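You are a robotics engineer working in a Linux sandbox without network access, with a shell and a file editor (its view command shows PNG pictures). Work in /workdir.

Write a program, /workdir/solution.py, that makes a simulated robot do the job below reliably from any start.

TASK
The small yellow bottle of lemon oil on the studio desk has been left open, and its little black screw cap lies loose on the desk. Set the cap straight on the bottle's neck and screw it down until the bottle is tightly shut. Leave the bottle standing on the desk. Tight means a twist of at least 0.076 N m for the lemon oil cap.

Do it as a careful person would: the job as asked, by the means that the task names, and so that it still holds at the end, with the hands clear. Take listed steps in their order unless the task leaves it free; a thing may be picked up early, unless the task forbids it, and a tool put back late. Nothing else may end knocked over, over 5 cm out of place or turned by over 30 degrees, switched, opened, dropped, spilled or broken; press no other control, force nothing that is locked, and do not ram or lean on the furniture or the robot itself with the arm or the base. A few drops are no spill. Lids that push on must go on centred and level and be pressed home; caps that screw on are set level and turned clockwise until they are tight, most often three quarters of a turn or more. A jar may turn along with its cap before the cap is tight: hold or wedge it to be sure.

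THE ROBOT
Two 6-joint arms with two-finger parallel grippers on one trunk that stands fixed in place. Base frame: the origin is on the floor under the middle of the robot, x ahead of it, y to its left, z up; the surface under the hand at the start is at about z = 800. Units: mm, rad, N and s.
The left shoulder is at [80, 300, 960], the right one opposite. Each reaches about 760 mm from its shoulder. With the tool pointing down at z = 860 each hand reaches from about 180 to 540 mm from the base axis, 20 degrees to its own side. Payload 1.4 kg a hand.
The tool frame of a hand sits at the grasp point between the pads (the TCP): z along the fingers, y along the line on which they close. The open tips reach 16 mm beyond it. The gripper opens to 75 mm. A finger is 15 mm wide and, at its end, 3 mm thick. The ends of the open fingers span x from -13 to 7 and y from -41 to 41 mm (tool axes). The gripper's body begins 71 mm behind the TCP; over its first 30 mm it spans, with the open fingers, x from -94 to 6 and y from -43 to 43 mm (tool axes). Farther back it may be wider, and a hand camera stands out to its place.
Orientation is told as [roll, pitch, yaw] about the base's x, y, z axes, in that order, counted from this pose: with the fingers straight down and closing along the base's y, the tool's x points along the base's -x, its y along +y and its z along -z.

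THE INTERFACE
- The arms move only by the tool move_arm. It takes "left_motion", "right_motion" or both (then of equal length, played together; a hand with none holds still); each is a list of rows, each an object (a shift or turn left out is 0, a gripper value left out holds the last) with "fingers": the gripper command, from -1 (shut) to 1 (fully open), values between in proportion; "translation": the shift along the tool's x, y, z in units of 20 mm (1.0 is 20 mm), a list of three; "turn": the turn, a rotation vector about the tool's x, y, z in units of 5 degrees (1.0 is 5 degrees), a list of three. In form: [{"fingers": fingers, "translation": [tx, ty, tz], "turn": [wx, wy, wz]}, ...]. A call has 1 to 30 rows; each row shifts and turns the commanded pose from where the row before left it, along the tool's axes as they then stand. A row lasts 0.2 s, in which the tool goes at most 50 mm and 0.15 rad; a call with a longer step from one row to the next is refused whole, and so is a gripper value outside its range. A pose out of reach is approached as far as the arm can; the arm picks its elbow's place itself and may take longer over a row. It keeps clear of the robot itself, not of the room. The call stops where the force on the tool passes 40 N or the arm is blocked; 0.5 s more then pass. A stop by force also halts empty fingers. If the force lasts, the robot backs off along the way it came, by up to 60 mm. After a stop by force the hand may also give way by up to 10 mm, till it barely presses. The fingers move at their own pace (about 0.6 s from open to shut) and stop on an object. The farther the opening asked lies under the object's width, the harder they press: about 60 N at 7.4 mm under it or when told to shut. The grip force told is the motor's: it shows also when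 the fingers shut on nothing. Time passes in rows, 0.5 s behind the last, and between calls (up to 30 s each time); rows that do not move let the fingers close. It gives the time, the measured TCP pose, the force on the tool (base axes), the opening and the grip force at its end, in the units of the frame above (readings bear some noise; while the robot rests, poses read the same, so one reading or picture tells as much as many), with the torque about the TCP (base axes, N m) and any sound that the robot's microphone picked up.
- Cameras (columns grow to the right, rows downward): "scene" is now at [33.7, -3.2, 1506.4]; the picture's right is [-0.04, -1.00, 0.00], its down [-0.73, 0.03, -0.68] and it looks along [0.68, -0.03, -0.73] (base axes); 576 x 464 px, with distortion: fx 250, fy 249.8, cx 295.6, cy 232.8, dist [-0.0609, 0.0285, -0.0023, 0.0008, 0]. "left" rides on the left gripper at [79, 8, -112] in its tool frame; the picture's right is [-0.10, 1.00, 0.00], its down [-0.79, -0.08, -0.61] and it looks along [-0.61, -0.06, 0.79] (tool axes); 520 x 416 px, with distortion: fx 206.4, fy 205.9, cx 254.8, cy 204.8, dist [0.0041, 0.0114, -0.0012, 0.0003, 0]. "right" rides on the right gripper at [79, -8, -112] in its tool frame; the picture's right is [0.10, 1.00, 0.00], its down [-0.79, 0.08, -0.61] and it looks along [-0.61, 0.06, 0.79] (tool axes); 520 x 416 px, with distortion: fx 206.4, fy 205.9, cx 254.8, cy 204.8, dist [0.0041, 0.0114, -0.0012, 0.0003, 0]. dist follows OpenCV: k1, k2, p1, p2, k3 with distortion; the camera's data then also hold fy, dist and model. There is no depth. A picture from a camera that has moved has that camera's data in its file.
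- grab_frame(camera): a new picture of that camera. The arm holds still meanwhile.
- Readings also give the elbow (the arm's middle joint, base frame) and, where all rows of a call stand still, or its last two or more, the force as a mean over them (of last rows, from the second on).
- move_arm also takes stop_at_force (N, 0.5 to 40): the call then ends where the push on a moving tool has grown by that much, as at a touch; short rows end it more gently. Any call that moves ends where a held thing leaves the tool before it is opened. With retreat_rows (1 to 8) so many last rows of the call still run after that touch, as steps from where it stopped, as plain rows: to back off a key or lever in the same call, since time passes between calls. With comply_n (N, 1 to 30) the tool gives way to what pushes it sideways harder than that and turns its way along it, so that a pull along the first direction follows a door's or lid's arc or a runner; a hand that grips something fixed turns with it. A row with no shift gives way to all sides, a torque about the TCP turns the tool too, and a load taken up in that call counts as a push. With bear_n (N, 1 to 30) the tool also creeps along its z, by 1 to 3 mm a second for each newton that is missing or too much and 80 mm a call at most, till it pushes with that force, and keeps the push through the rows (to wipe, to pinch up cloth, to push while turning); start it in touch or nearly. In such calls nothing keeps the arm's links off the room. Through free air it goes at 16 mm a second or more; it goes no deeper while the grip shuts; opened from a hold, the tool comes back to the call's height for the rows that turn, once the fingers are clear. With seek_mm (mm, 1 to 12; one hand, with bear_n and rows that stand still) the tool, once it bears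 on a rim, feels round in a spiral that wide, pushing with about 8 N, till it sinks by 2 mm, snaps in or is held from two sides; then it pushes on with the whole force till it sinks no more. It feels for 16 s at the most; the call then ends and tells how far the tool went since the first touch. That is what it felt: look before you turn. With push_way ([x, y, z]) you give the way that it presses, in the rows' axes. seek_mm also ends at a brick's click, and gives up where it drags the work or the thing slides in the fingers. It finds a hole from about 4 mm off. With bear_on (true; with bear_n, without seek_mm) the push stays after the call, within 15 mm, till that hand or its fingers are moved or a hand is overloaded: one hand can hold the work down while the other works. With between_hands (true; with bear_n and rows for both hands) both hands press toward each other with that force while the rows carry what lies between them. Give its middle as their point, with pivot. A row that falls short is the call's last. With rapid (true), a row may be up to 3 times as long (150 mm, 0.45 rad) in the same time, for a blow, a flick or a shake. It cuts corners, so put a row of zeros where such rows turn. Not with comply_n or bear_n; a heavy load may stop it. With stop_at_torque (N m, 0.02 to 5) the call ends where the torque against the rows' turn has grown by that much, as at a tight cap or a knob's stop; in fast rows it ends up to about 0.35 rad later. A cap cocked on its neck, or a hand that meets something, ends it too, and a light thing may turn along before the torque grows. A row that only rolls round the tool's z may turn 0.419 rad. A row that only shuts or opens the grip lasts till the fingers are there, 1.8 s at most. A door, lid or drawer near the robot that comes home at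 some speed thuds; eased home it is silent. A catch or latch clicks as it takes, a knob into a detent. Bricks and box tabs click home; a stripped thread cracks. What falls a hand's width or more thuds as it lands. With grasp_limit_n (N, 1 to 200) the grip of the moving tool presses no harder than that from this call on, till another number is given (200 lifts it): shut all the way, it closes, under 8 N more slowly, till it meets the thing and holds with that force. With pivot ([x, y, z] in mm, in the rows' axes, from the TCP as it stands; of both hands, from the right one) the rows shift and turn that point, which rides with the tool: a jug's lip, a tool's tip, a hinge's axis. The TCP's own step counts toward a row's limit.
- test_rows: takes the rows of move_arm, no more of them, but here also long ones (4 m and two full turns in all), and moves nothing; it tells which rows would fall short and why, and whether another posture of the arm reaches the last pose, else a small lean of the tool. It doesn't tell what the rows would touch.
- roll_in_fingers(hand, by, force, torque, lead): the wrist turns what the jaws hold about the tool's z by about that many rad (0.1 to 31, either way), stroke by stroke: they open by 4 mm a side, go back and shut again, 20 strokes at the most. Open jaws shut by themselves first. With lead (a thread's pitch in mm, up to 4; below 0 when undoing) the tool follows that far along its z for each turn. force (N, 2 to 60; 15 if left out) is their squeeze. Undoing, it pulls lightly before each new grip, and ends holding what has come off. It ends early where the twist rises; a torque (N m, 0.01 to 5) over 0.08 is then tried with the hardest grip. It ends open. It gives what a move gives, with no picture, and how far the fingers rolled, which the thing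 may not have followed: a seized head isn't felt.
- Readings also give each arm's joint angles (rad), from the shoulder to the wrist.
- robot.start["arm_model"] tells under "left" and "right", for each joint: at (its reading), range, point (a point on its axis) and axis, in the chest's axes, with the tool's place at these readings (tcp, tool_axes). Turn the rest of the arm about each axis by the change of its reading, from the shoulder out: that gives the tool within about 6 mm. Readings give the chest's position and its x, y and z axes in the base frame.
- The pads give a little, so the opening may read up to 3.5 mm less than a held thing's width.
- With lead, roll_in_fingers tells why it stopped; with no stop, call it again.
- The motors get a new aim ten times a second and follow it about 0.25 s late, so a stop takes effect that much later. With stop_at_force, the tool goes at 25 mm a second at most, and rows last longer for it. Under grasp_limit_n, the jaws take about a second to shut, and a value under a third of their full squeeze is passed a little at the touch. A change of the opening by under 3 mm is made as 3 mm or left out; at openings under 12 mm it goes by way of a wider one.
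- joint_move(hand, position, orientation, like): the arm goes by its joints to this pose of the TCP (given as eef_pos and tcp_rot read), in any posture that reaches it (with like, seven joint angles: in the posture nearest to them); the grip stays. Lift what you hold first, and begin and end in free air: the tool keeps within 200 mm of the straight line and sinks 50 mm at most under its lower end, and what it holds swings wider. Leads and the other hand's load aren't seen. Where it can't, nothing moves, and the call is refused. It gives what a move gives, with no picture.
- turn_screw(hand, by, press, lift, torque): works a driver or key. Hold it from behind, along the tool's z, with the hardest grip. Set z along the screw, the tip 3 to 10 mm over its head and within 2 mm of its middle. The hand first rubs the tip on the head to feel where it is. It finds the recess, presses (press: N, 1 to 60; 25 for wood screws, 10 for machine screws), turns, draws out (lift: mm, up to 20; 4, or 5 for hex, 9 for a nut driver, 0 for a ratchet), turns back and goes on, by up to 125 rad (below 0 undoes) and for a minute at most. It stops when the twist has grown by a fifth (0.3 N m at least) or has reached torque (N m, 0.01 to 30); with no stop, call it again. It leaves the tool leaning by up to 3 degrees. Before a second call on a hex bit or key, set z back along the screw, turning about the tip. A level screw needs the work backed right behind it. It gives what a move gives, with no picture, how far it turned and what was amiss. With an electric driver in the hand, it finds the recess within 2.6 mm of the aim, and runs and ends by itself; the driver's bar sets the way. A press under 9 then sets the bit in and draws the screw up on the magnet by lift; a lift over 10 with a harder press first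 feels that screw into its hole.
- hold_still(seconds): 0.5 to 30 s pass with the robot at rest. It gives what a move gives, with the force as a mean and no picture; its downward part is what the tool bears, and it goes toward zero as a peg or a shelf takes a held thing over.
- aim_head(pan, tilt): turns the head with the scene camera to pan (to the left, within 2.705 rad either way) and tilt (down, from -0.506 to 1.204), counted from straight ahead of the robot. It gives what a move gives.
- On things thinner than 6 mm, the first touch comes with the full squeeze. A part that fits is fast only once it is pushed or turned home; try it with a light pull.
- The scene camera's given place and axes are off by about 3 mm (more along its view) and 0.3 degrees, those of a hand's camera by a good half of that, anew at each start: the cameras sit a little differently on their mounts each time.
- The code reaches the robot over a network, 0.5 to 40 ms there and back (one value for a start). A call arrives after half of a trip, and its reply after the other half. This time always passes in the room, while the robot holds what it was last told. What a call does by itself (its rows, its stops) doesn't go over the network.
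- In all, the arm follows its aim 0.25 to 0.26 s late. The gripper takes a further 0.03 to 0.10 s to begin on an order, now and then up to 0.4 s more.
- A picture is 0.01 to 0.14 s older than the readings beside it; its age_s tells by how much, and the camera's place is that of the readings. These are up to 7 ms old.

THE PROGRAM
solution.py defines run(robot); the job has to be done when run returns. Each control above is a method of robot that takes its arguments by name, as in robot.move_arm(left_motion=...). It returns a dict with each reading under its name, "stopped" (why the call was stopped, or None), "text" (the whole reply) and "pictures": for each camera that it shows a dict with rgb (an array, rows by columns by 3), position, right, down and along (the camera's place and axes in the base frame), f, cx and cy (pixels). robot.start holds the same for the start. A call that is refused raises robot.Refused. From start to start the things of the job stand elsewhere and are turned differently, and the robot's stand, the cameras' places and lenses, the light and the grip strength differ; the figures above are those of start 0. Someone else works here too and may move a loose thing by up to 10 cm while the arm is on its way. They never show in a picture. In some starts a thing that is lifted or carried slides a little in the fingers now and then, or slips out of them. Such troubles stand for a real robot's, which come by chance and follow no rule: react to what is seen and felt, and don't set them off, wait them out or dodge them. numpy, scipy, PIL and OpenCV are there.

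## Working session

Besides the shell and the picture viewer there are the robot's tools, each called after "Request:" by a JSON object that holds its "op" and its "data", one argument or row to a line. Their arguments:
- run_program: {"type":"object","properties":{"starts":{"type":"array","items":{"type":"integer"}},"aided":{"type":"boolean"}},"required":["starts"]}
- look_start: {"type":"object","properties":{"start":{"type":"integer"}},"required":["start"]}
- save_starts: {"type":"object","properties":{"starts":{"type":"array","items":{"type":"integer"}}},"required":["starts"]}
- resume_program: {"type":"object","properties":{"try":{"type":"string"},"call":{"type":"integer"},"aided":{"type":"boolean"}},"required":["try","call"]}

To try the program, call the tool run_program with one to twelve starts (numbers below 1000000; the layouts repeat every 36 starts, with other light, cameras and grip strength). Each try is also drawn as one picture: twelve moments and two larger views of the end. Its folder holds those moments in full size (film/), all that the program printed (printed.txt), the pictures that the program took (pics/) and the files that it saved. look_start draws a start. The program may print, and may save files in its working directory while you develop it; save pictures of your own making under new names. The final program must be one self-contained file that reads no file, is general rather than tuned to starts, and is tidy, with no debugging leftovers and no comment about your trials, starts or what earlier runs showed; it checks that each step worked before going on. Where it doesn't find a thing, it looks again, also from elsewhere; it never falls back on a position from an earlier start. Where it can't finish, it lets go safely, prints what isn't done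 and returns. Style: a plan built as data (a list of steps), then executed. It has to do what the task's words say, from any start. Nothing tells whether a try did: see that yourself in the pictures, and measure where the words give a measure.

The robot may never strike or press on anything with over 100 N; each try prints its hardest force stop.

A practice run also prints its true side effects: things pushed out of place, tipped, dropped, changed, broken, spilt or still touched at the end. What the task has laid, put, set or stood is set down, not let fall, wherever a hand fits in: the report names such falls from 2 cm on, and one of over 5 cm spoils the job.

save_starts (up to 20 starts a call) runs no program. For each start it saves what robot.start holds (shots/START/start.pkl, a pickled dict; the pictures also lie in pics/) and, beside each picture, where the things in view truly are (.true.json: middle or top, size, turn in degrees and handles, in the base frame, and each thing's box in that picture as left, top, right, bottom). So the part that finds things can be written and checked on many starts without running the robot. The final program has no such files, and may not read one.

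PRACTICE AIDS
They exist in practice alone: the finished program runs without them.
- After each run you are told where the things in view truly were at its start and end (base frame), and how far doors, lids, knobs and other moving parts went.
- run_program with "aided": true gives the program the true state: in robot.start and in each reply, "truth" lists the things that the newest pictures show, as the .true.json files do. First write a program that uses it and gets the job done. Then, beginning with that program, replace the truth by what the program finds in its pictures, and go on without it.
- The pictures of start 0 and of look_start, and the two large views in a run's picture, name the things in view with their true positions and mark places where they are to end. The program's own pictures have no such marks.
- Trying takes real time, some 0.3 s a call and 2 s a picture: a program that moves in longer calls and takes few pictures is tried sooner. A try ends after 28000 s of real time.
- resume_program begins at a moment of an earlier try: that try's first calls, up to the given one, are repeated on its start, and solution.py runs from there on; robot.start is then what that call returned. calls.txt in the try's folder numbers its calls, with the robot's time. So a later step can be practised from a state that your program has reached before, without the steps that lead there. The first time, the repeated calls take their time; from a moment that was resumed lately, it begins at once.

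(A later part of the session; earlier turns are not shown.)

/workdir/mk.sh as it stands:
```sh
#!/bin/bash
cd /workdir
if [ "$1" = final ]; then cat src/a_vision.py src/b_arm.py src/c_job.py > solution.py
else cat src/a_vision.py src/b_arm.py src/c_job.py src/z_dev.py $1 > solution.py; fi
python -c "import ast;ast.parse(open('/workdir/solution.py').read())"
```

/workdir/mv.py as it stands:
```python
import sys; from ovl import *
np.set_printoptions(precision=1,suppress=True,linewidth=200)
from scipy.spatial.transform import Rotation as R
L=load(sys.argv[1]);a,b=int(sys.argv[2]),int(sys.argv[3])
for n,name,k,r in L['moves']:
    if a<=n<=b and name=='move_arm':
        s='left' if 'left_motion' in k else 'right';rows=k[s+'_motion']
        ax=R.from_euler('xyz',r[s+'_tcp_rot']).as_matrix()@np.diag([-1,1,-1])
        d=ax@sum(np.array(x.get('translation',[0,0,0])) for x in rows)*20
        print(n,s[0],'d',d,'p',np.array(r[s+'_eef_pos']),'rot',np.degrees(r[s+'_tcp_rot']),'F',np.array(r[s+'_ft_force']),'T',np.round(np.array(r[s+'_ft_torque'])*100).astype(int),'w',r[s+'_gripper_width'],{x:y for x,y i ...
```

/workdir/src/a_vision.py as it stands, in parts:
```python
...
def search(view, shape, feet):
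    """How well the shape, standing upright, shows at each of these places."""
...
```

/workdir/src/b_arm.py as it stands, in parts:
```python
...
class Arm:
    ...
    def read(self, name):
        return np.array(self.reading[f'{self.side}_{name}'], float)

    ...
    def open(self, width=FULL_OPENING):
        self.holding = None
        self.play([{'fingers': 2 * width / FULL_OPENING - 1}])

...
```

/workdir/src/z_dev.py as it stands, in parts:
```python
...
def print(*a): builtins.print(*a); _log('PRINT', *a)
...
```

```bash
cd /workdir; cp -r src src_v4; python sm.py 35; python dr.py 35; cat > rel.py <<'E'
import sys,glob,re
for n in sys.argv[1:]:
  for d in sorted(glob.glob(f'runs/{int(n):03d}_*')):
    t=open(d+'/log.txt').read()
    if '== run the cap' not in t: continue
    t=t[t.index('== run the cap'):]
    P=[(int(a),int(b),int(c)) for a,c,b in re.findall(r' b\[.*?\] t\d+ y(-?\d+) c\[-?\d+, -?\d+, (\d+)\] t\d+ y(-?\d+)',t)]
    r=[(a-b-(P[0][0]-P[0][1])+20)%360-20 for a,b,c in P]
    print(d[5:],r[:7],'end',r[-1],P[-1][2],'min x room',min(int(x) for x in re.findall(r'left b\[(\d+)',t.split('== withdraw')[0]))-(int(re.search(r' c\[(\d+)',open(d+'/log.txt').read()).group(1))-195))
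E
python rel.py 34 35
```

```text
035_start102 aims 22 lifts 3 tw 0.000 0.000 0.000 0.091 0.197 rim 89.3 88.0 87.4 86.7 86.3 86.1 86.3 w r41.5 r41.8 ! 0
035_start72 aims 24 lifts 3 tw 0.000 0.003 0.014 0.130 0.198 rim 89.5 88.6 87.4 86.5 86.1 86.3 86.0 w r42.2 r41.9 ! 0
035_start73 aims 20 lifts 3 tw 0.000 0.000 0.000 0.098 0.148 rim 90.3 89.6 88.5 87.8 87.0 87.0 87.2 w r42.6 r41.6 ! 0
035_start76 aims 22 lifts 3 tw 0.000 0.031 0.037 0.157 0.232 rim 89.5 88.5 87.8 87.0 86.0 86.2 86.4 w r42.9 r42.9 ! 0
035_start77 aims 20 lifts 3 tw 0.000 0.001 0.000 0.082 0.155 rim 89.9 87.9 87.8 87.0 86.5 86.5 86.7 w r42.0 r43.3 ! 0
035_start79 aims 17 lifts 3 tw 0.000 0.002 0.000 0.125 0.198 rim 89.4 88.6 87.0 86.9 85.9 86.2 86.8 w r41.6 r41.6 ! 0
035_start82 aims 29 lifts 3 tw 0.000 0.000 0.001 0.095 0.160 rim 88.8 87.5 86.5 85.7 85.5 85.5 85.4 w r43.0 r42.3 ! 0
035_start84 aims 33 lifts 2 tw 0.000 0.010 0.017 0.131 0.204 rim 88.8 87.5 86.7 86.0 85.5 85.5 85.6 w r42.2 r41.6 ! 0
035_start85 aims 30 lifts 3 tw 0.000 0.006 0.016 0.125 0.200 rim 89.8 88.8 88.0 87.2 86.6 86.7 86.7 w r42.9 r42.0 ! 0
035_start90 aims 23 lifts 3 tw 0.000 0.000 0.000 0.113 0.177 rim 89.9 88.6 87.8 87.0 86.4 86.7 86.3 w r41.5 r41.5 ! 0
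035_start93 aims 37 lifts 3 tw 0.000 0.018 0.039 0.161 0.239 rim 89.6 88.6 87.6 86.9 86.2 86.4 86.5 w r42.8 r41.7 ! 0
035_start99 aims 30 lifts 3 tw 0.000 0.008 0.026 0.148 0.234 rim 88.2 87.1 86.3 85.3 85.2 85.0 84.9 w r42.9 r42.2 ! 0
035_start102 (376, 47) (-3, 7) (0, 1) (0, 1) (2, 1) (0, 0) (1, -1)
035_start72 (384, 52) (0, 0) (3, 1) (0, 0) (-2, -1) (0, 0) (-1, -2)
035_start73 (349, -7) (2, 2) (0, 0) (1, 1) (1, 3) (0, 0) (-2, -1)
035_start76 (341, -3) (-3, -3) (-2, -3) (1, -1) (1, 4) (0, 0) (-1, -1)
035_start77 (353, 14) (-11, 6) (1, 2) (-1, -1) (4, 2) (0, 0) (3, -2)
035_start79 (390, 38) (7, -1) (0, 4) (-4, -3) (0, 3) (0, 0) (4, -4)
035_start82 (339, -8) (1, 1) (7, -1) (-4, 2) (1, 0) (0, 0) (-4, -2)
035_start84 (377, 13) (-2, -1) (0, 0) (2, -2) (-2, -3) (0, 0) (3, 4)
035_start85 (338, 3) (5, 4) (0, 0) (0, 0) (3, -2) (0, 0) (-1, -3)
035_start90 (342, -2) (-1, 2) (0, 1) (4, -1) (-2, 0) (0, 0) (0, 0)
035_start93 (366, 17) (1, 0) (0, 1) (1, 1) (4, 1) (0, 0) (-2, 0)
035_start99 (386, 27) (0, 0) (0, 0) (0, 0) (1, -2) (0, 0) (0, -2)
034_start22 [0, 71, 146, 221, 269, 269, 270] end 270 897 min x room 107
034_start24 [0, 74, 150, 224, 271, 271, 271] end 271 897 min x room 76
034_start31 [0, 62, 132, 206, 270, 270, 270] end 270 897 min x room 39
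035_start102 [0, 72, 146, 219, 271, 271, 270] end 270 897 min x room 38
035_start72 [0, 73, 148, 223, 269, 269, 270] end 270 897 min x room 49
035_start73 [0, 70, 144, 219, 270, 270, 270] end 271 897 min x room 64
035_start76 [0, 72, 146, 219, 270, 270, 270] end 270 897 min x room 101
035_start77 [0, 70, 144, 217, 268, 268, 269] end 270 897 min x room 57
035_start79 [0, 76, 151, 226, 271, 271, 271] end 270 897 min x room 55
035_start82 [0, 74, 150, 225, 270, 270, 270] end 270 897 min x room 54
035_start84 [0, 73, 147, 222, 269, 269, 270] end 269 897 min x room 140
035_start85 [0, 72, 147, 221, 270, 270, 270] end 270 897 min x room 103
035_start90 [0, 74, 149, 223, 270, 270, 271] end 271 897 min x room 56
035_start93 [0, 74, 149, 223, 269, 269, 269] end 270 897 min x room 81
035_start99 [0, 73, 147, 222, 270, 270, 269] end 270 897 min x room 51
```

```bash
cd /workdir && python mv.py 34.24 476 489 | cut -c1-150; echo; python mv.py 32.24 26 45 | cut -c1-150; sed -n 1,22p runs/032_start24/log.txt | grep -v fit| cut -c1-150; grep -h -o 'grip @.* right.*' runs/03[0-5]*/log.txt | grep -o 'w4[0-9.]*' | sort | uniq -c | head -8 | tr '\n' ' '
```

```text
476 r d [ 18.   24.7 -35.3] p [377.1  35.1 852.7] rot [ -1.2 -47.9  47.5] F [-2.6 -2.9  3. ] T [ 0  3 -4] w 75.0 
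477 r d [-0.6 -0.9 -3.3] p [375.9  34.3 848.9] rot [ -1.6 -47.1  47.7] F [-3.7 -5.6  2.2] T [ 2 11  7] w 75.0 
478 r d [0. 0. 0.] p [375.6  34.2 848.1] rot [ -1.5 -47.   47.6] F [-2.  -0.7  0.7] T [ 2 -3  1] w 40.9 {'grasp_limit_n': 30}
479 r d [0. 0. 4.] p [375.4  34.  848.3] rot [ -1.5 -46.8  47.6] F [-0.5 -2.2 -2.1] T [  9 -12  -1] w 40.9 
480 r d [0.1 0.1 4. ] p [375.2  33.6 848.5] rot [ -1.5 -46.4  47.6] F [ 0.6 -1.5 -3.3] T [ 10 -11   2] w 40.9 
481 r d [0.2 0.3 4. ] p [374.7  33.1 848.8] rot [ -1.7 -46.1  47.7] F [ 0.5  0.5 -3.9] T [12 -9 -1] w 40.9 
482 r d [0.5 0.6 4. ] p [372.8  31.2 850.3] rot [ -1.7 -45.6  47.7] F [ 3.1  2.6 -3.9] T [-3  5  4] w 40.9 
483 r d [1.4 1.5 4. ] p [372.7  31.7 851. ] rot [ -1.7 -45.6  47.7] F [ 0.8  0.1 -5.7] T [ 6 -4  6] w 40.9 
484 r d [1.4 1.2 4. ] p [375.2  32.6 858.2] rot [ -1.7 -46.7  47.6] F [-0.6 -1.5 -2.7] T [ -2 -11  -3] w 40.9 
485 r d [34.  -0.8  1.5] p [413.8  41.3 877.7] rot [ -1.9 -50.6  45.5] F [0.7 1.2 0.4] T [-3  2 -4] w 16.8 
486 l d [0. 0. 0.] p [292.3 257.6 959.6] rot [ -1.3  -0.5 -10.5] F [ 0.   0.  -0.7] T [ 0 -2  2] w 75.0 
487 r d [0. 0. 0.] p [413.6  41.6 877.9] rot [ -1.9 -50.6  45.5] F [-0.9  0.7  0.1] T [ 2 -3  0] w 75.0 
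488 r d [-11.8 -11.4  57.3] p [400.6  27.9 927.4] rot [ -1.9 -49.9  45.5] F [ 2.3  2.2 -2.1] T [10 -6 -3] w 75.0 
489 r d [-108.1 -101.4   82.6] p [276.1 -92.  946.7] rot [-1.4 -7.6 44.3] F [2.9 1.4 0.2] T [-3  2  1] w 75.0 

27 r d [ 18.8  15.2 -39.6] p [576.3  27.3 846.5] rot [  0.  -49.6  32.3] F [-5.7 -3.2  0.9] T [-6  8  2] w 75.0 
28 r d [0.5 0.6 1. ] p [577.1  28.  847.6] rot [  0.  -49.9  32.3] F [-4.7 -2.   0.7] T [-8  5  0] w 75.0 
29 r d [0. 0. 0.] p [578.4  29.3 849.2] rot [  0.2 -50.3  32.1] F [-2.3 -1.2  0.7] T [-5  6  2] w 40.9 {'grasp_limit_n': 30}
30 r d [0. 0. 4.] p [578.7  28.8 849.4] rot [  0.2 -50.3  32. ] F [-2.5 -2.1 -1.1] T [ 0 -3  1] w 40.9 
31 r d [-0.1  0.3  4. ] p [578.   29.  849.6] rot [  0.2 -50.1  32.1] F [-3.7 -2.2 -1.4] T [  8 -11   0] w 40.9 
32 r d [0.2 0.2 4. ] p [577.8  28.5 850. ] rot [  0.2 -49.9  32.1] F [-0.8  0.1 -2.6] T [  9 -10   1] w 40.9 
33 r d [0.4 0.4 4. ] p [575.8  27.6 849.8] rot [  0.1 -48.9  32.1] F [-3.3 -2.  -2.4] T [  7 -11   1] w 40.9 
34 r d [1.3 0.8 4. ] p [575.8  27.6 850.1] rot [  0.1 -48.9  32.1] F [ 2.9  0.9 -1.5] T [1 1 1] w 40.9 
35 r d [1.3 0.8 4. ] p [576.   27.7 850.1] rot [  0.1 -49.1  32.1] F [ 0.1  0.4 -2.2] T [ 3 -1  2] w 40.9 
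36 r d [1.2 0.8 4. ] p [576.6  27.3 851. ] rot [  0.3 -49.2  31.9] F [ 4.2  2.5 -3.7] T [ 2 -4 -3] w 40.9 
37 r d [0.9 1.  4. ] p [577.7  28.5 855.5] rot [  0.3 -49.8  32. ] F [ 5.5  2.6 -2.8] T [-4  0  2] w 40.9 
38 r d [0.3 0.4 4. ] p [577.1  28.8 856.9] rot [  0.2 -49.8  32. ] F [ 0.5 -0.1 -4.4] T [ 0 -8  1] w 40.9 
39 r d [0.6 0.2 4. ] p [578.6  29.  863.8] rot [  0.3 -50.5  32. ] F [-3.4 -2.7 -3. ] T [  7 -11  -1] w 40.9 
40 r d [-34.3  -1.   -0.8] p [545.4  28.3 865. ] rot [ -0.2 -50.3  34.2] F [ 6.6  4.  -2.9] T [-6  6  1] w 40.9 
41 r d [-35.4  -0.9  -2.6] p [511.2  27.7 862.7] rot [  0.  -49.9  36.1] F [ 7.8  5.4 -3.7] T [-4  3  2] w 40.9 
42 r d [-35.5  -0.8  -1.4] p [475.7  28.8 861.2] rot [ -0.4 -50.1  38.8] F [ 5.8  3.5 -2.7] T [1 5 1] w 40.9 
43 r d [-34.3  -2.1  -0.5] p [442.3  27.3 860.6] rot [ -0.4 -50.   40.9] F [ 4.8  3.1 -2.7] T [-1  1 -8] w 40.9 
44 r d [-35.2  -1.1  -0.6] p [407.2  26.3 859.6] rot [  0.  -50.   43.1] F [ 4.2  2.9 -2.4] T [-8 -2  2] w 40.9 
45 r d [-34.4  -0.8  -0.6] p [372.6  27.5 860.1] rot [ -0.4 -50.2  46.7] F [ 4.2  3.1 -2.8] T [-3  6 -2] w 40.9 
== let go @ 2
== look over the desk @ 4
 pic0 @12 scene b[562, 17, 852] t0 y98 c[480, 90, 811] t0 y-90
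== move the bottle out of the way @ 12
 pic1 @21 right b[562, 17, 852] t0 y98 c[480, 90, 811] t0 y-90
 pic2 @26 right b[562, 17, 852] t0 y98 c[480, 90, 811] t0 y-90
  grip @28-29 right [578.4  29.3 849.2] w40.9 lev[0. 0.]
  lift @29-39 [578.6  29.  863.8] F[-3.4 -2.7 -3. ]
   ! stopped in row 1 (right hand): the held thing left the tool; the commanded pose is now the measured one
PRINT Could not move the bottle out of the way: the bottle is not in the fingers.
== let go @ 51
== look over the desk @ 53
      2 w40.9       1 w41.2       2 w41.3       3 w41.4       3 w41.5       6 w41.6       1 w41.7       6 w41.8 
```

```bash
cd /workdir && ./mk.sh final && wc solution.py && cat solution.py | sed -n 1,420p
```

```text
  900  4798 40541 solution.py
"""Screw the black cap onto the lemon oil bottle.

The right hand stands the bottle where the left hand can work upright above it.
The left hand sets the cap on the neck by its own camera, runs it down in
strokes and tightens it while it presses the bottle onto the desk.
Units: mm, N, N m; angles in degrees.
"""
from collections import namedtuple

import cv2
import numpy as np
from scipy.ndimage import gaussian_filter1d, map_coordinates
from scipy.spatial.transform import Rotation

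DESK = 800.0
UP = np.array([0.0, 0.0, 1.0])


# ---------------------------------------------------------------- geometry

def unit(vector):
    return vector / np.linalg.norm(vector, axis=-1, keepdims=True)


def heading(yaw):
    return np.array([np.cos(np.radians(yaw)), np.sin(np.radians(yaw)), 0.0])


def tipped(axis):
    """The shortest rotation that takes the vertical to this axis."""
    return Rotation.align_vectors([axis], [UP])[0].as_matrix()


def angle_between(a, b):
    return np.degrees(np.arccos(np.clip(unit(a) @ unit(b), -1, 1)))


def square(middle, reach, pitch):
    """A level grid of points around the middle."""
    marks = np.arange(-reach, reach + 1, pitch)
    x, y = np.meshgrid(marks, marks)
    return middle + np.column_stack([x.ravel(), y.ravel(), np.zeros(x.size)])


def nearest_on_way(start, end, points):
    way = end - start
    share = np.clip((points - start) @ way / max(way @ way, 1e-6), 0, 1)
    return start + np.multiply.outer(share, way)


def level_distance(a, b):
    return np.linalg.norm((a - b)[..., :2], axis=-1)


class Pose(namedtuple('Pose', 'foot axis')):
    """Where a round thing is: the middle of its bottom, and its axis."""

    def at(self, height):
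        return self.foot + height * self.axis

    def carry(self, points):
        return self.foot + points @ tipped(self.axis).T


class Shape:
    """A round thing made of convex parts, each a list of (radius, height)."""

    def __init__(self, name, colour, lone, *parts):
        self.name, self.colour, self.lone = name, colour, lone
        self.radius, self.body = max(parts[0])
        self.height = parts[-1][-1][1]
        ring = np.array([heading(yaw) for yaw in range(0, 360, 6)])
        self.parts = [np.vstack([r * ring + h * UP for r, h in part]) for part in parts]

    def solids(self, pose):
        return [pose.carry(part) for part in self.parts]


BOTTLE = Shape('bottle', 'yellow', 0.5, [(22.2, 0), (23, 2), (23, 69.8), (9.8, 86.3)],
               [(7.9, 86.3), (7.9, 104)], [(7.9, 104)])
CAP = Shape('cap', 'black', 1.5, [(11, 0), (11, 21), (10, 22)])
DESK_PITCH = 4
EDGE_NOISE = 0.6
DESK_GRID = square(np.array([460, -40, DESK]), 280, DESK_PITCH)
DESK_SIDE = int(np.sqrt(len(DESK_GRID)))


# ------------------------------------------------------------------ vision

class View:
    """One picture with its camera, and what in it is hidden by the own hand."""

    def __init__(self, picture, lean=np.eye(3), pivot=np.zeros(3)):
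        self.rgb = picture['rgb'].astype(np.float32)
        self.origin = pivot + lean @ (np.array(picture['position']) - pivot)
        axes = [picture['right'], picture['down'], picture['along']]
        self.axes = Rotation.from_matrix(axes).as_matrix() @ lean.T
        self.focal = np.array([picture['f'], picture.get('fy', picture['f'])])
        self.centre = np.array([picture['cx'], picture['cy']])
        self.distortion = picture.get('dist', [0] * 5)
        self.hidden = np.zeros(self.rgb.shape[:2], np.uint8)
        r, g, b = cv2.split(cv2.GaussianBlur(self.rgb, (0, 0), 0.7))
        warmth = np.log(np.maximum(r - b, 0) + 12)
        self.maps = {'yellow': np.clip((2 * g - r - b) / (r + g + b + 30) / 0.15, -0.3, 1),
                     'black': (np.log(100) - warmth) / 1.5}

    def project(self, points):
        local = (points - self.origin) @ self.axes.T
        flat = local[..., :2] / np.maximum(local[..., 2:], 1)
        x, y = np.moveaxis(np.clip(flat, -2, 2), -1, 0)
        k1, k2, p1, p2, k3 = self.distortion
        rr = x * x + y * y
        gain = 1 + rr * (k1 + rr * (k2 + rr * k3))
        bent = [x * gain + 2 * p1 * x * y + p2 * (rr + 2 * x * x),
                y * gain + 2 * p2 * x * y + p1 * (rr + 2 * y * y)]
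        return np.stack(bent, -1) * self.focal + self.centre

    def mask(self, solids, margin):
        """The pixels covered by convex solids, each given by its corners."""
        mask = np.zeros_like(self.hidden)
        for corners in solids:
            hull = cv2.convexHull(np.round(self.project(corners)).astype(np.int32))
            cv2.fillConvexPoly(mask, hull, 1)
        return cv2.dilate(mask, cv2.getStructuringElement(cv2.MORPH_ELLIPSE, (2 * margin + 1,) * 2))


def sample(image, pixels, outside=0.0):
    where = [pixels[..., 1], pixels[..., 0]]
    return map_coordinates(image, where, output=np.float32, order=1, cval=outside)


def search(view, shape, feet):
    """How well the shape, standing upright, shows at each of these places."""
    sight = unit(feet + shape.body / 2 * UP - view.origin)
    across = unit(np.cross(sight, UP))
    frames = np.stack([across, np.cross(UP, across), np.cross(across, sight), 0 * sight + UP], 1)
    r, h, gap = shape.radius, shape.body, 6
    inside = [(s * r, 0, 0, level * h) for s in (-0.6, 0, 0.6) for level in (0.2, 0.5, 0.8)]
    inside += [(s * r, -0.5 * r, 0, 0.1 * h) for s in (-0.4, 0.4)]
    inside += [(s * r, 0.2 * r, 0, h) for s in (-0.4, 0.4)]
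    around = [(s * (r + gap), 0, 0, level * h) for s in (-1, 1) for level in (0, 0.5, 1)]
    around += [(x * (r + gap), -y * r, -y * gap, 0) for x, y, _ in map(heading, (45, 90, 135))]
    around += [(x * (r + gap), y * r, y * gap, h) for x, y, _ in map(heading, (45, 135))]
    around += [(0, r, gap, shape.height)]

    def colours(offsets):
        pixels = view.project(feet[:, None] + np.array(offsets) @ frames)
        seen = sample(view.hidden, pixels, outside=1) < 0.5
        return np.ma.array(sample(view.maps[shape.colour], pixels), mask=~seen)

    inner, outer = colours(inside), colours(around)
    score = inner.mean(1) - outer.mean(1) - shape.lone * outer.std(1)
    return np.where((inner.count(1) >= 9) & (outer.count(1) >= 7), score.filled(-1), -1)


def outline(view, shape, pose, hidden):
    """Visible points of the parts' outlines, in the shape's frame.

    Also gives their normals in the picture, and which of them lie before another part.
    Of those, only the rim of a flat top shows well enough to be used.
    """
    solids, found = shape.solids(pose), []
    from_above = angle_between(view.origin - pose.at(shape.height), pose.axis) < 70
    for index, part in enumerate(shape.parts):
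        pixels = view.project(solids[index])
        hull = cv2.convexHull(pixels.astype(np.float32), returnPoints=False)[:, 0]
        hull = np.append(hull, hull[0])
        edges = np.diff(pixels[hull], axis=0)
        run = np.append(0, np.cumsum(np.linalg.norm(edges, axis=1)))
        marks = np.arange(0.5, run[-1], 1.5)
        points = np.column_stack([np.interp(marks, run, column) for column in part[hull].T])
        normals = unit(edges[np.searchsorted(run, marks) - 1] @ [[0, -1], [1, 0]])
        pixels = view.project(pose.carry(points))
        inner = sample(view.mask(solids[:index], 0), pixels + 1.5 * normals) > 0.5
        covered = sample(hidden | view.mask(solids[index + 1:], 1), pixels, outside=1) > 0.5
        seen = ~covered & (~inner | (from_above and np.ptp(part[:, 2]) == 0))
        found.append((points[seen], normals[seen], inner[seen]))
    return [np.concatenate(column) for column in zip(*found)]


def find_edges(view, shape, pixels, normals, inner, reach):
    """How far out along each normal the shape's edge lies, and how clear it is (0 to 1)."""
    steps = np.arange(-reach - 2, reach + 2.01, 0.25)
    lines = pixels[:, None] + steps[:, None] * normals[:, None]
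    colour = np.stack([sample(channel, lines) for channel in cv2.split(view.rgb)], -1)
    slope = np.linalg.norm(gaussian_filter1d(colour, 2.5, axis=1, order=1), axis=-1) * 4
    member = sample(view.maps[shape.colour], lines)
    drop = np.clip(member[:, :-16] - member[:, 16:], 0, 0.6) / 0.6
    drop[inner] = reach <= 3
    before, here, after = slope[:, 7:-9], slope[:, 8:-8], slope[:, 9:-7]
    clarity = ((here >= before) & (here > after)) * drop * here ** 2 / (here ** 2 + 80)
    best = np.arange(len(pixels)), clarity.argmax(1)
    bend = np.maximum(2 * here - before - after, 1e-3)[best]
    shift = np.clip((after - before)[best] / bend / 2, -0.5, 0.5)
    return steps[8:-8][best[1]] + 0.25 * shift, clarity[best]


def fit(view, shape, guess, spread, covered=()):
    """Refine a pose by the outline; gives it with the share of the outline that agrees.

    spread tells how far off the guess may be: sideways, in height and in tilt.
    """
    def placed(change):
        return Pose(guess.foot + change[:3], unit(guess.axis + np.append(change[3:], 0)))

    hidden = view.hidden | view.mask(covered, 2)
    prior = np.diag(np.array([spread[0], spread[0], spread[1], *np.radians([spread[2]] * 2)]) ** -2.0)
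    change = np.zeros(5)
    for reach in (7, 5, 3, 2, 1.5):
        points, normals, inner = outline(view, shape, placed(change), hidden)
        if np.sum(~inner) < 12:
            return guess, 0.0
        pixels = view.project(placed(change).carry(points))
        offsets, clarity = find_edges(view, shape, pixels, normals, inner, reach)
        edges = pixels + offsets[:, None] * normals

        def misses(trial):
            return np.sum((view.project(placed(trial).carry(points)) - edges) * normals, axis=1)

        miss = misses(change)
        slopes = np.column_stack([(misses(change + d) - miss) / 1e-3 for d in 1e-3 * np.eye(5)])
        for _ in range(6):
            weighted = slopes.T * clarity / (1 + (miss / (0.25 * reach)) ** 2) / EDGE_NOISE ** 2
            step = -np.linalg.solve(weighted @ slopes + prior, weighted @ miss + prior @ change)
            change, miss = change + step, miss + slopes @ step
    if angle_between(placed(change).axis, guess.axis) > 12:
        return guess, 0.0
    return placed(change), np.mean(((np.abs(miss) < 0.8) & (clarity > 0.05))[~inner])


def find(view, shape, feet, spread):
    """The pose of the shape, if it stands at one of these places, else None."""
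    scores = search(view, shape, feet)
    best, best_merit = None, 0.2
    for _ in range(3):
        foot, score = feet[scores.argmax()], scores.max()
        if score <= best_merit:
            break
        pose, _ = fit(view, shape, Pose(foot, UP), spread)
        pose, support = fit(view, shape, pose, spread)
        if score * support > best_merit:
            best, best_merit = pose, score * support
        scores = np.where(level_distance(feet, foot) < 1.5 * shape.radius, -1, scores)
    return best


def find_again(view, shape, guess):
    """The pose of the shape in a hand's picture, if it still stands near the guess, else None."""
    spread = (10, 8, 4 if shape is BOTTLE else 1)
    feet = np.vstack([square(guess.foot + rise * UP, 42, 3) for rise in range(-24, 25, 8)])
    fits = [fit(view, shape, start, spread) for start in (guess, find(view, shape, feet, spread)) if start]
    pose, support = fit(view, shape, max(fits, key=lambda result: result[1])[0], spread)
    return pose if support > 0.45 else None


def free_room(view, bottle, cap):
    """For each point of DESK_GRID, the distance to the desk's edge or to any other thing."""
    ours = view.mask(BOTTLE.solids(bottle) + (CAP.solids(cap) if cap else []), 3)
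    pixels = view.project(DESK_GRID)
    warmth = sample(view.rgb[..., 0] - view.rgb[..., 2], pixels)
    wood = warmth > 0.45 * np.percentile(warmth, 70)
    free = (wood | (sample(ours, pixels) > 0)).reshape(DESK_SIDE, DESK_SIDE)
    between_arms = np.abs(DESK_GRID[::DESK_SIDE, 1]) < 160
    before_edge = free[between_arms].mean(0) < 0.45
    room = cv2.distanceTransform(np.uint8(free & ~before_edge), cv2.DIST_L2, 5) * DESK_PITCH
    patches = cv2.connectedComponents(np.uint8(room > 20))[1].ravel()
    return room.ravel() * (patches == patches[room.argmax()])


# -------------------------------------------------------------------- arms

class Trouble(Exception):
    """A step did not have the effect that it should have."""


DOWNWARD = np.diag([-1.0, 1.0, -1.0])
FULL_OPENING = 75
LIGHT_TOUCH, TOUCH = 4.2, 10  # upward pushes that are more than the joints' friction
JOINT_STIFFNESS = np.array([80, 80, 80, 80, 10, 10, 10])  # N m per rad


def facing(yaw, lean=0, roll=0):
    """Tool axes: fingers down, leaning out toward yaw; unrolled, the camera is on the other side."""
    return Rotation.from_euler('zyz', [roll, -lean, yaw], degrees=True).as_matrix() @ DOWNWARD


def row(offset, turn):
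    return {'translation': list(offset / 20), 'turn': list(np.degrees(turn) / 5)}


class Arm:
    """One soft arm. It is steered from its readings, levelled by what its camera sees."""

    def __init__(self, robot, side):
        self.robot, self.side, self.reading = robot, side, robot.start
        self.model = robot.start['arm_model'][side]
        self.base = np.append(np.add(self.model['point'][0], robot.start['chest position'])[:2], DESK)
        self.levelling = np.eye(3)
        self.holding = None

    def read(self, name):
        return np.array(self.reading[f'{self.side}_{name}'], float)

    @property
    def position(self):
        return self.read('eef_pos')

    @property
    def read_axes(self):
        return Rotation.from_euler('xyz', self.read('tcp_rot')).as_matrix() @ DOWNWARD

    @property
    def axes(self):
        return self.levelling @ self.read_axes

    def reach(self, points):
        return level_distance(points, self.base)

    def bearing(self, point):
        x, y, _ = point - self.base
        return np.degrees(np.arctan2(y, x))

    def ahead(self, yaw, reach, height):
        return self.base + reach * heading(yaw) + height * UP

    def play(self, rows, **options):
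        try:
            self.reading = self.robot.move_arm(**{f'{self.side}_motion': rows}, **options)
        except self.robot.Refused as refusal:
            raise Trouble(f'the {self.side} arm refused a move: {refusal}')
        if self.holding and not self.holds(self.holding):
            lost, self.holding = self.holding, None
            raise Trouble(f'the {lost.name} is not in the fingers')
        if self.reading['stopped']:
            raise Trouble(f'the {self.side} arm was stopped: {self.reading["stopped"]}')

    def holds(self, shape):
        return 0.8 < self.read('gripper_width') / (2 * shape.radius) < 1.13

    def shift(self, offset, turn=np.zeros(3), pace=20, **options):
        """Shift the commanded pose in the base frame, and turn it about the tool's axes."""
        count = int(max(np.linalg.norm(offset) / pace, np.linalg.norm(turn) / 0.1)) + 1
        axes, rows = self.read_axes, []
        for _ in range(count):
            rows.append(row(offset @ axes / count, turn / count))
            axes = axes @ Rotation.from_rotvec(turn / count).as_matrix()
        for first in range(0, count, 30):
            self.play(rows[first:first + 30], **options)

    def turn_to(self, axes):
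        return Rotation.from_matrix(self.axes.T @ axes).as_rotvec()

    def move(self, position, axes, pace=20):
        for _ in range(6):
            self.shift(position - self.position, self.turn_to(axes), pace)
            if np.linalg.norm(position - self.position) < 30 and np.linalg.norm(self.turn_to(axes)) < 0.2:
                return
        raise Trouble(f'the {self.side} arm fell short of its way')

    def settle(self, position, axes, within=1.5, pace=20):
        """Move, then take out what friction and sag have left."""
        self.move(position, axes, pace)
        added = np.zeros(3)
        for allowed in [within] * 9 + [2 * within] * 6:
            miss = position - self.position
            if np.linalg.norm(miss) < allowed or np.linalg.norm(added) > 25:
                break
            self.shift(miss * [0.6, 0.6, 1], 0.6 * self.turn_to(axes))
            added += miss * [0.6, 0.6, 1]
        if np.linalg.norm(position - self.position) > within + 5:
            raise Trouble(f'the {self.side} arm does not get to its place')

    def creep(self, rise, place, axes):
        """One small step up or down, along the vertical through this place."""
        self.shift((place - self.position) * [0.5, 0.5, 0] + rise * UP, self.turn_to(axes) / 2)

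    def lift(self, height):
        place, axes = self.position, self.axes
        for _ in range(int(height / 4) + 12):
            self.creep(4, place, axes)
            if self.position[2] > place[2] + height:
                return
        raise Trouble(f'the {self.side} hand does not rise')

    def lower(self, place):
        """Go down toward the place till the tool is borne, and take the load off again."""
        axes, heights = self.axes, []
        while self.position[2] > place[2] - 20:
            heights.append(self.position[2])
            patience = 4 if heights[-1] < place[2] + 4 else 9
            stalled = len(heights) > patience and heights[-1 - patience] - heights[-1] < 1.5
            if stalled or self.read('ft_force')[2] > TOUCH:
                return self.bear(0, self.position, axes)
            self.creep(-4, place, axes)
        raise Trouble(f'the {self.side} hand meets nothing on its way down')

    def chain(self, angles):
        """The tool's place (m) and axes at these joint angles, and how each joint moves and turns it."""
        turn, offset, joints = np.eye(3), np.zeros(3), []
        for point, axis, change in zip(self.model['point'], self.model['axis'], angles - self.model['at']):
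            point, axis = turn @ point + offset, turn @ axis
            joints.append((point, axis))
            step = Rotation.from_rotvec(axis * change).as_matrix()
            turn, offset = step @ turn, point + step @ (offset - point)
        tcp = turn @ self.model['tcp'] + offset
        motions = np.array([[*np.cross(axis, tcp - point) / 1000, *axis] for point, axis in joints])
        return tcp / 1000, turn @ np.transpose(self.model['tool_axes']), motions

    def command_for(self, angles, load):
        """The pose to command for the soft joints to stay at these angles while they press down."""
        return self.chain(angles - load * self.chain(angles)[2][:, 2] / JOINT_STIFFNESS)[:2]

    def press(self, force, place, axes):
        """Go half the way toward these axes, the vertical through this place, and this downward push."""
        angles, load = self.read('joint angles'), self.read('ft_force')[2]
        way = np.append((place - self.position) * [1e-3, 1e-3, 0], self.read_axes @ self.turn_to(axes))
        change = np.linalg.lstsq(self.chain(angles)[2].T, way / 2, rcond=1e-2)[0]
        start, frame = self.command_for(angles, load)
        end, end_frame = self.command_for(angles + change, load + np.clip((force - load) / 2, -4, 4))
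        turn = Rotation.from_matrix(frame.T @ end_frame).as_rotvec()
```

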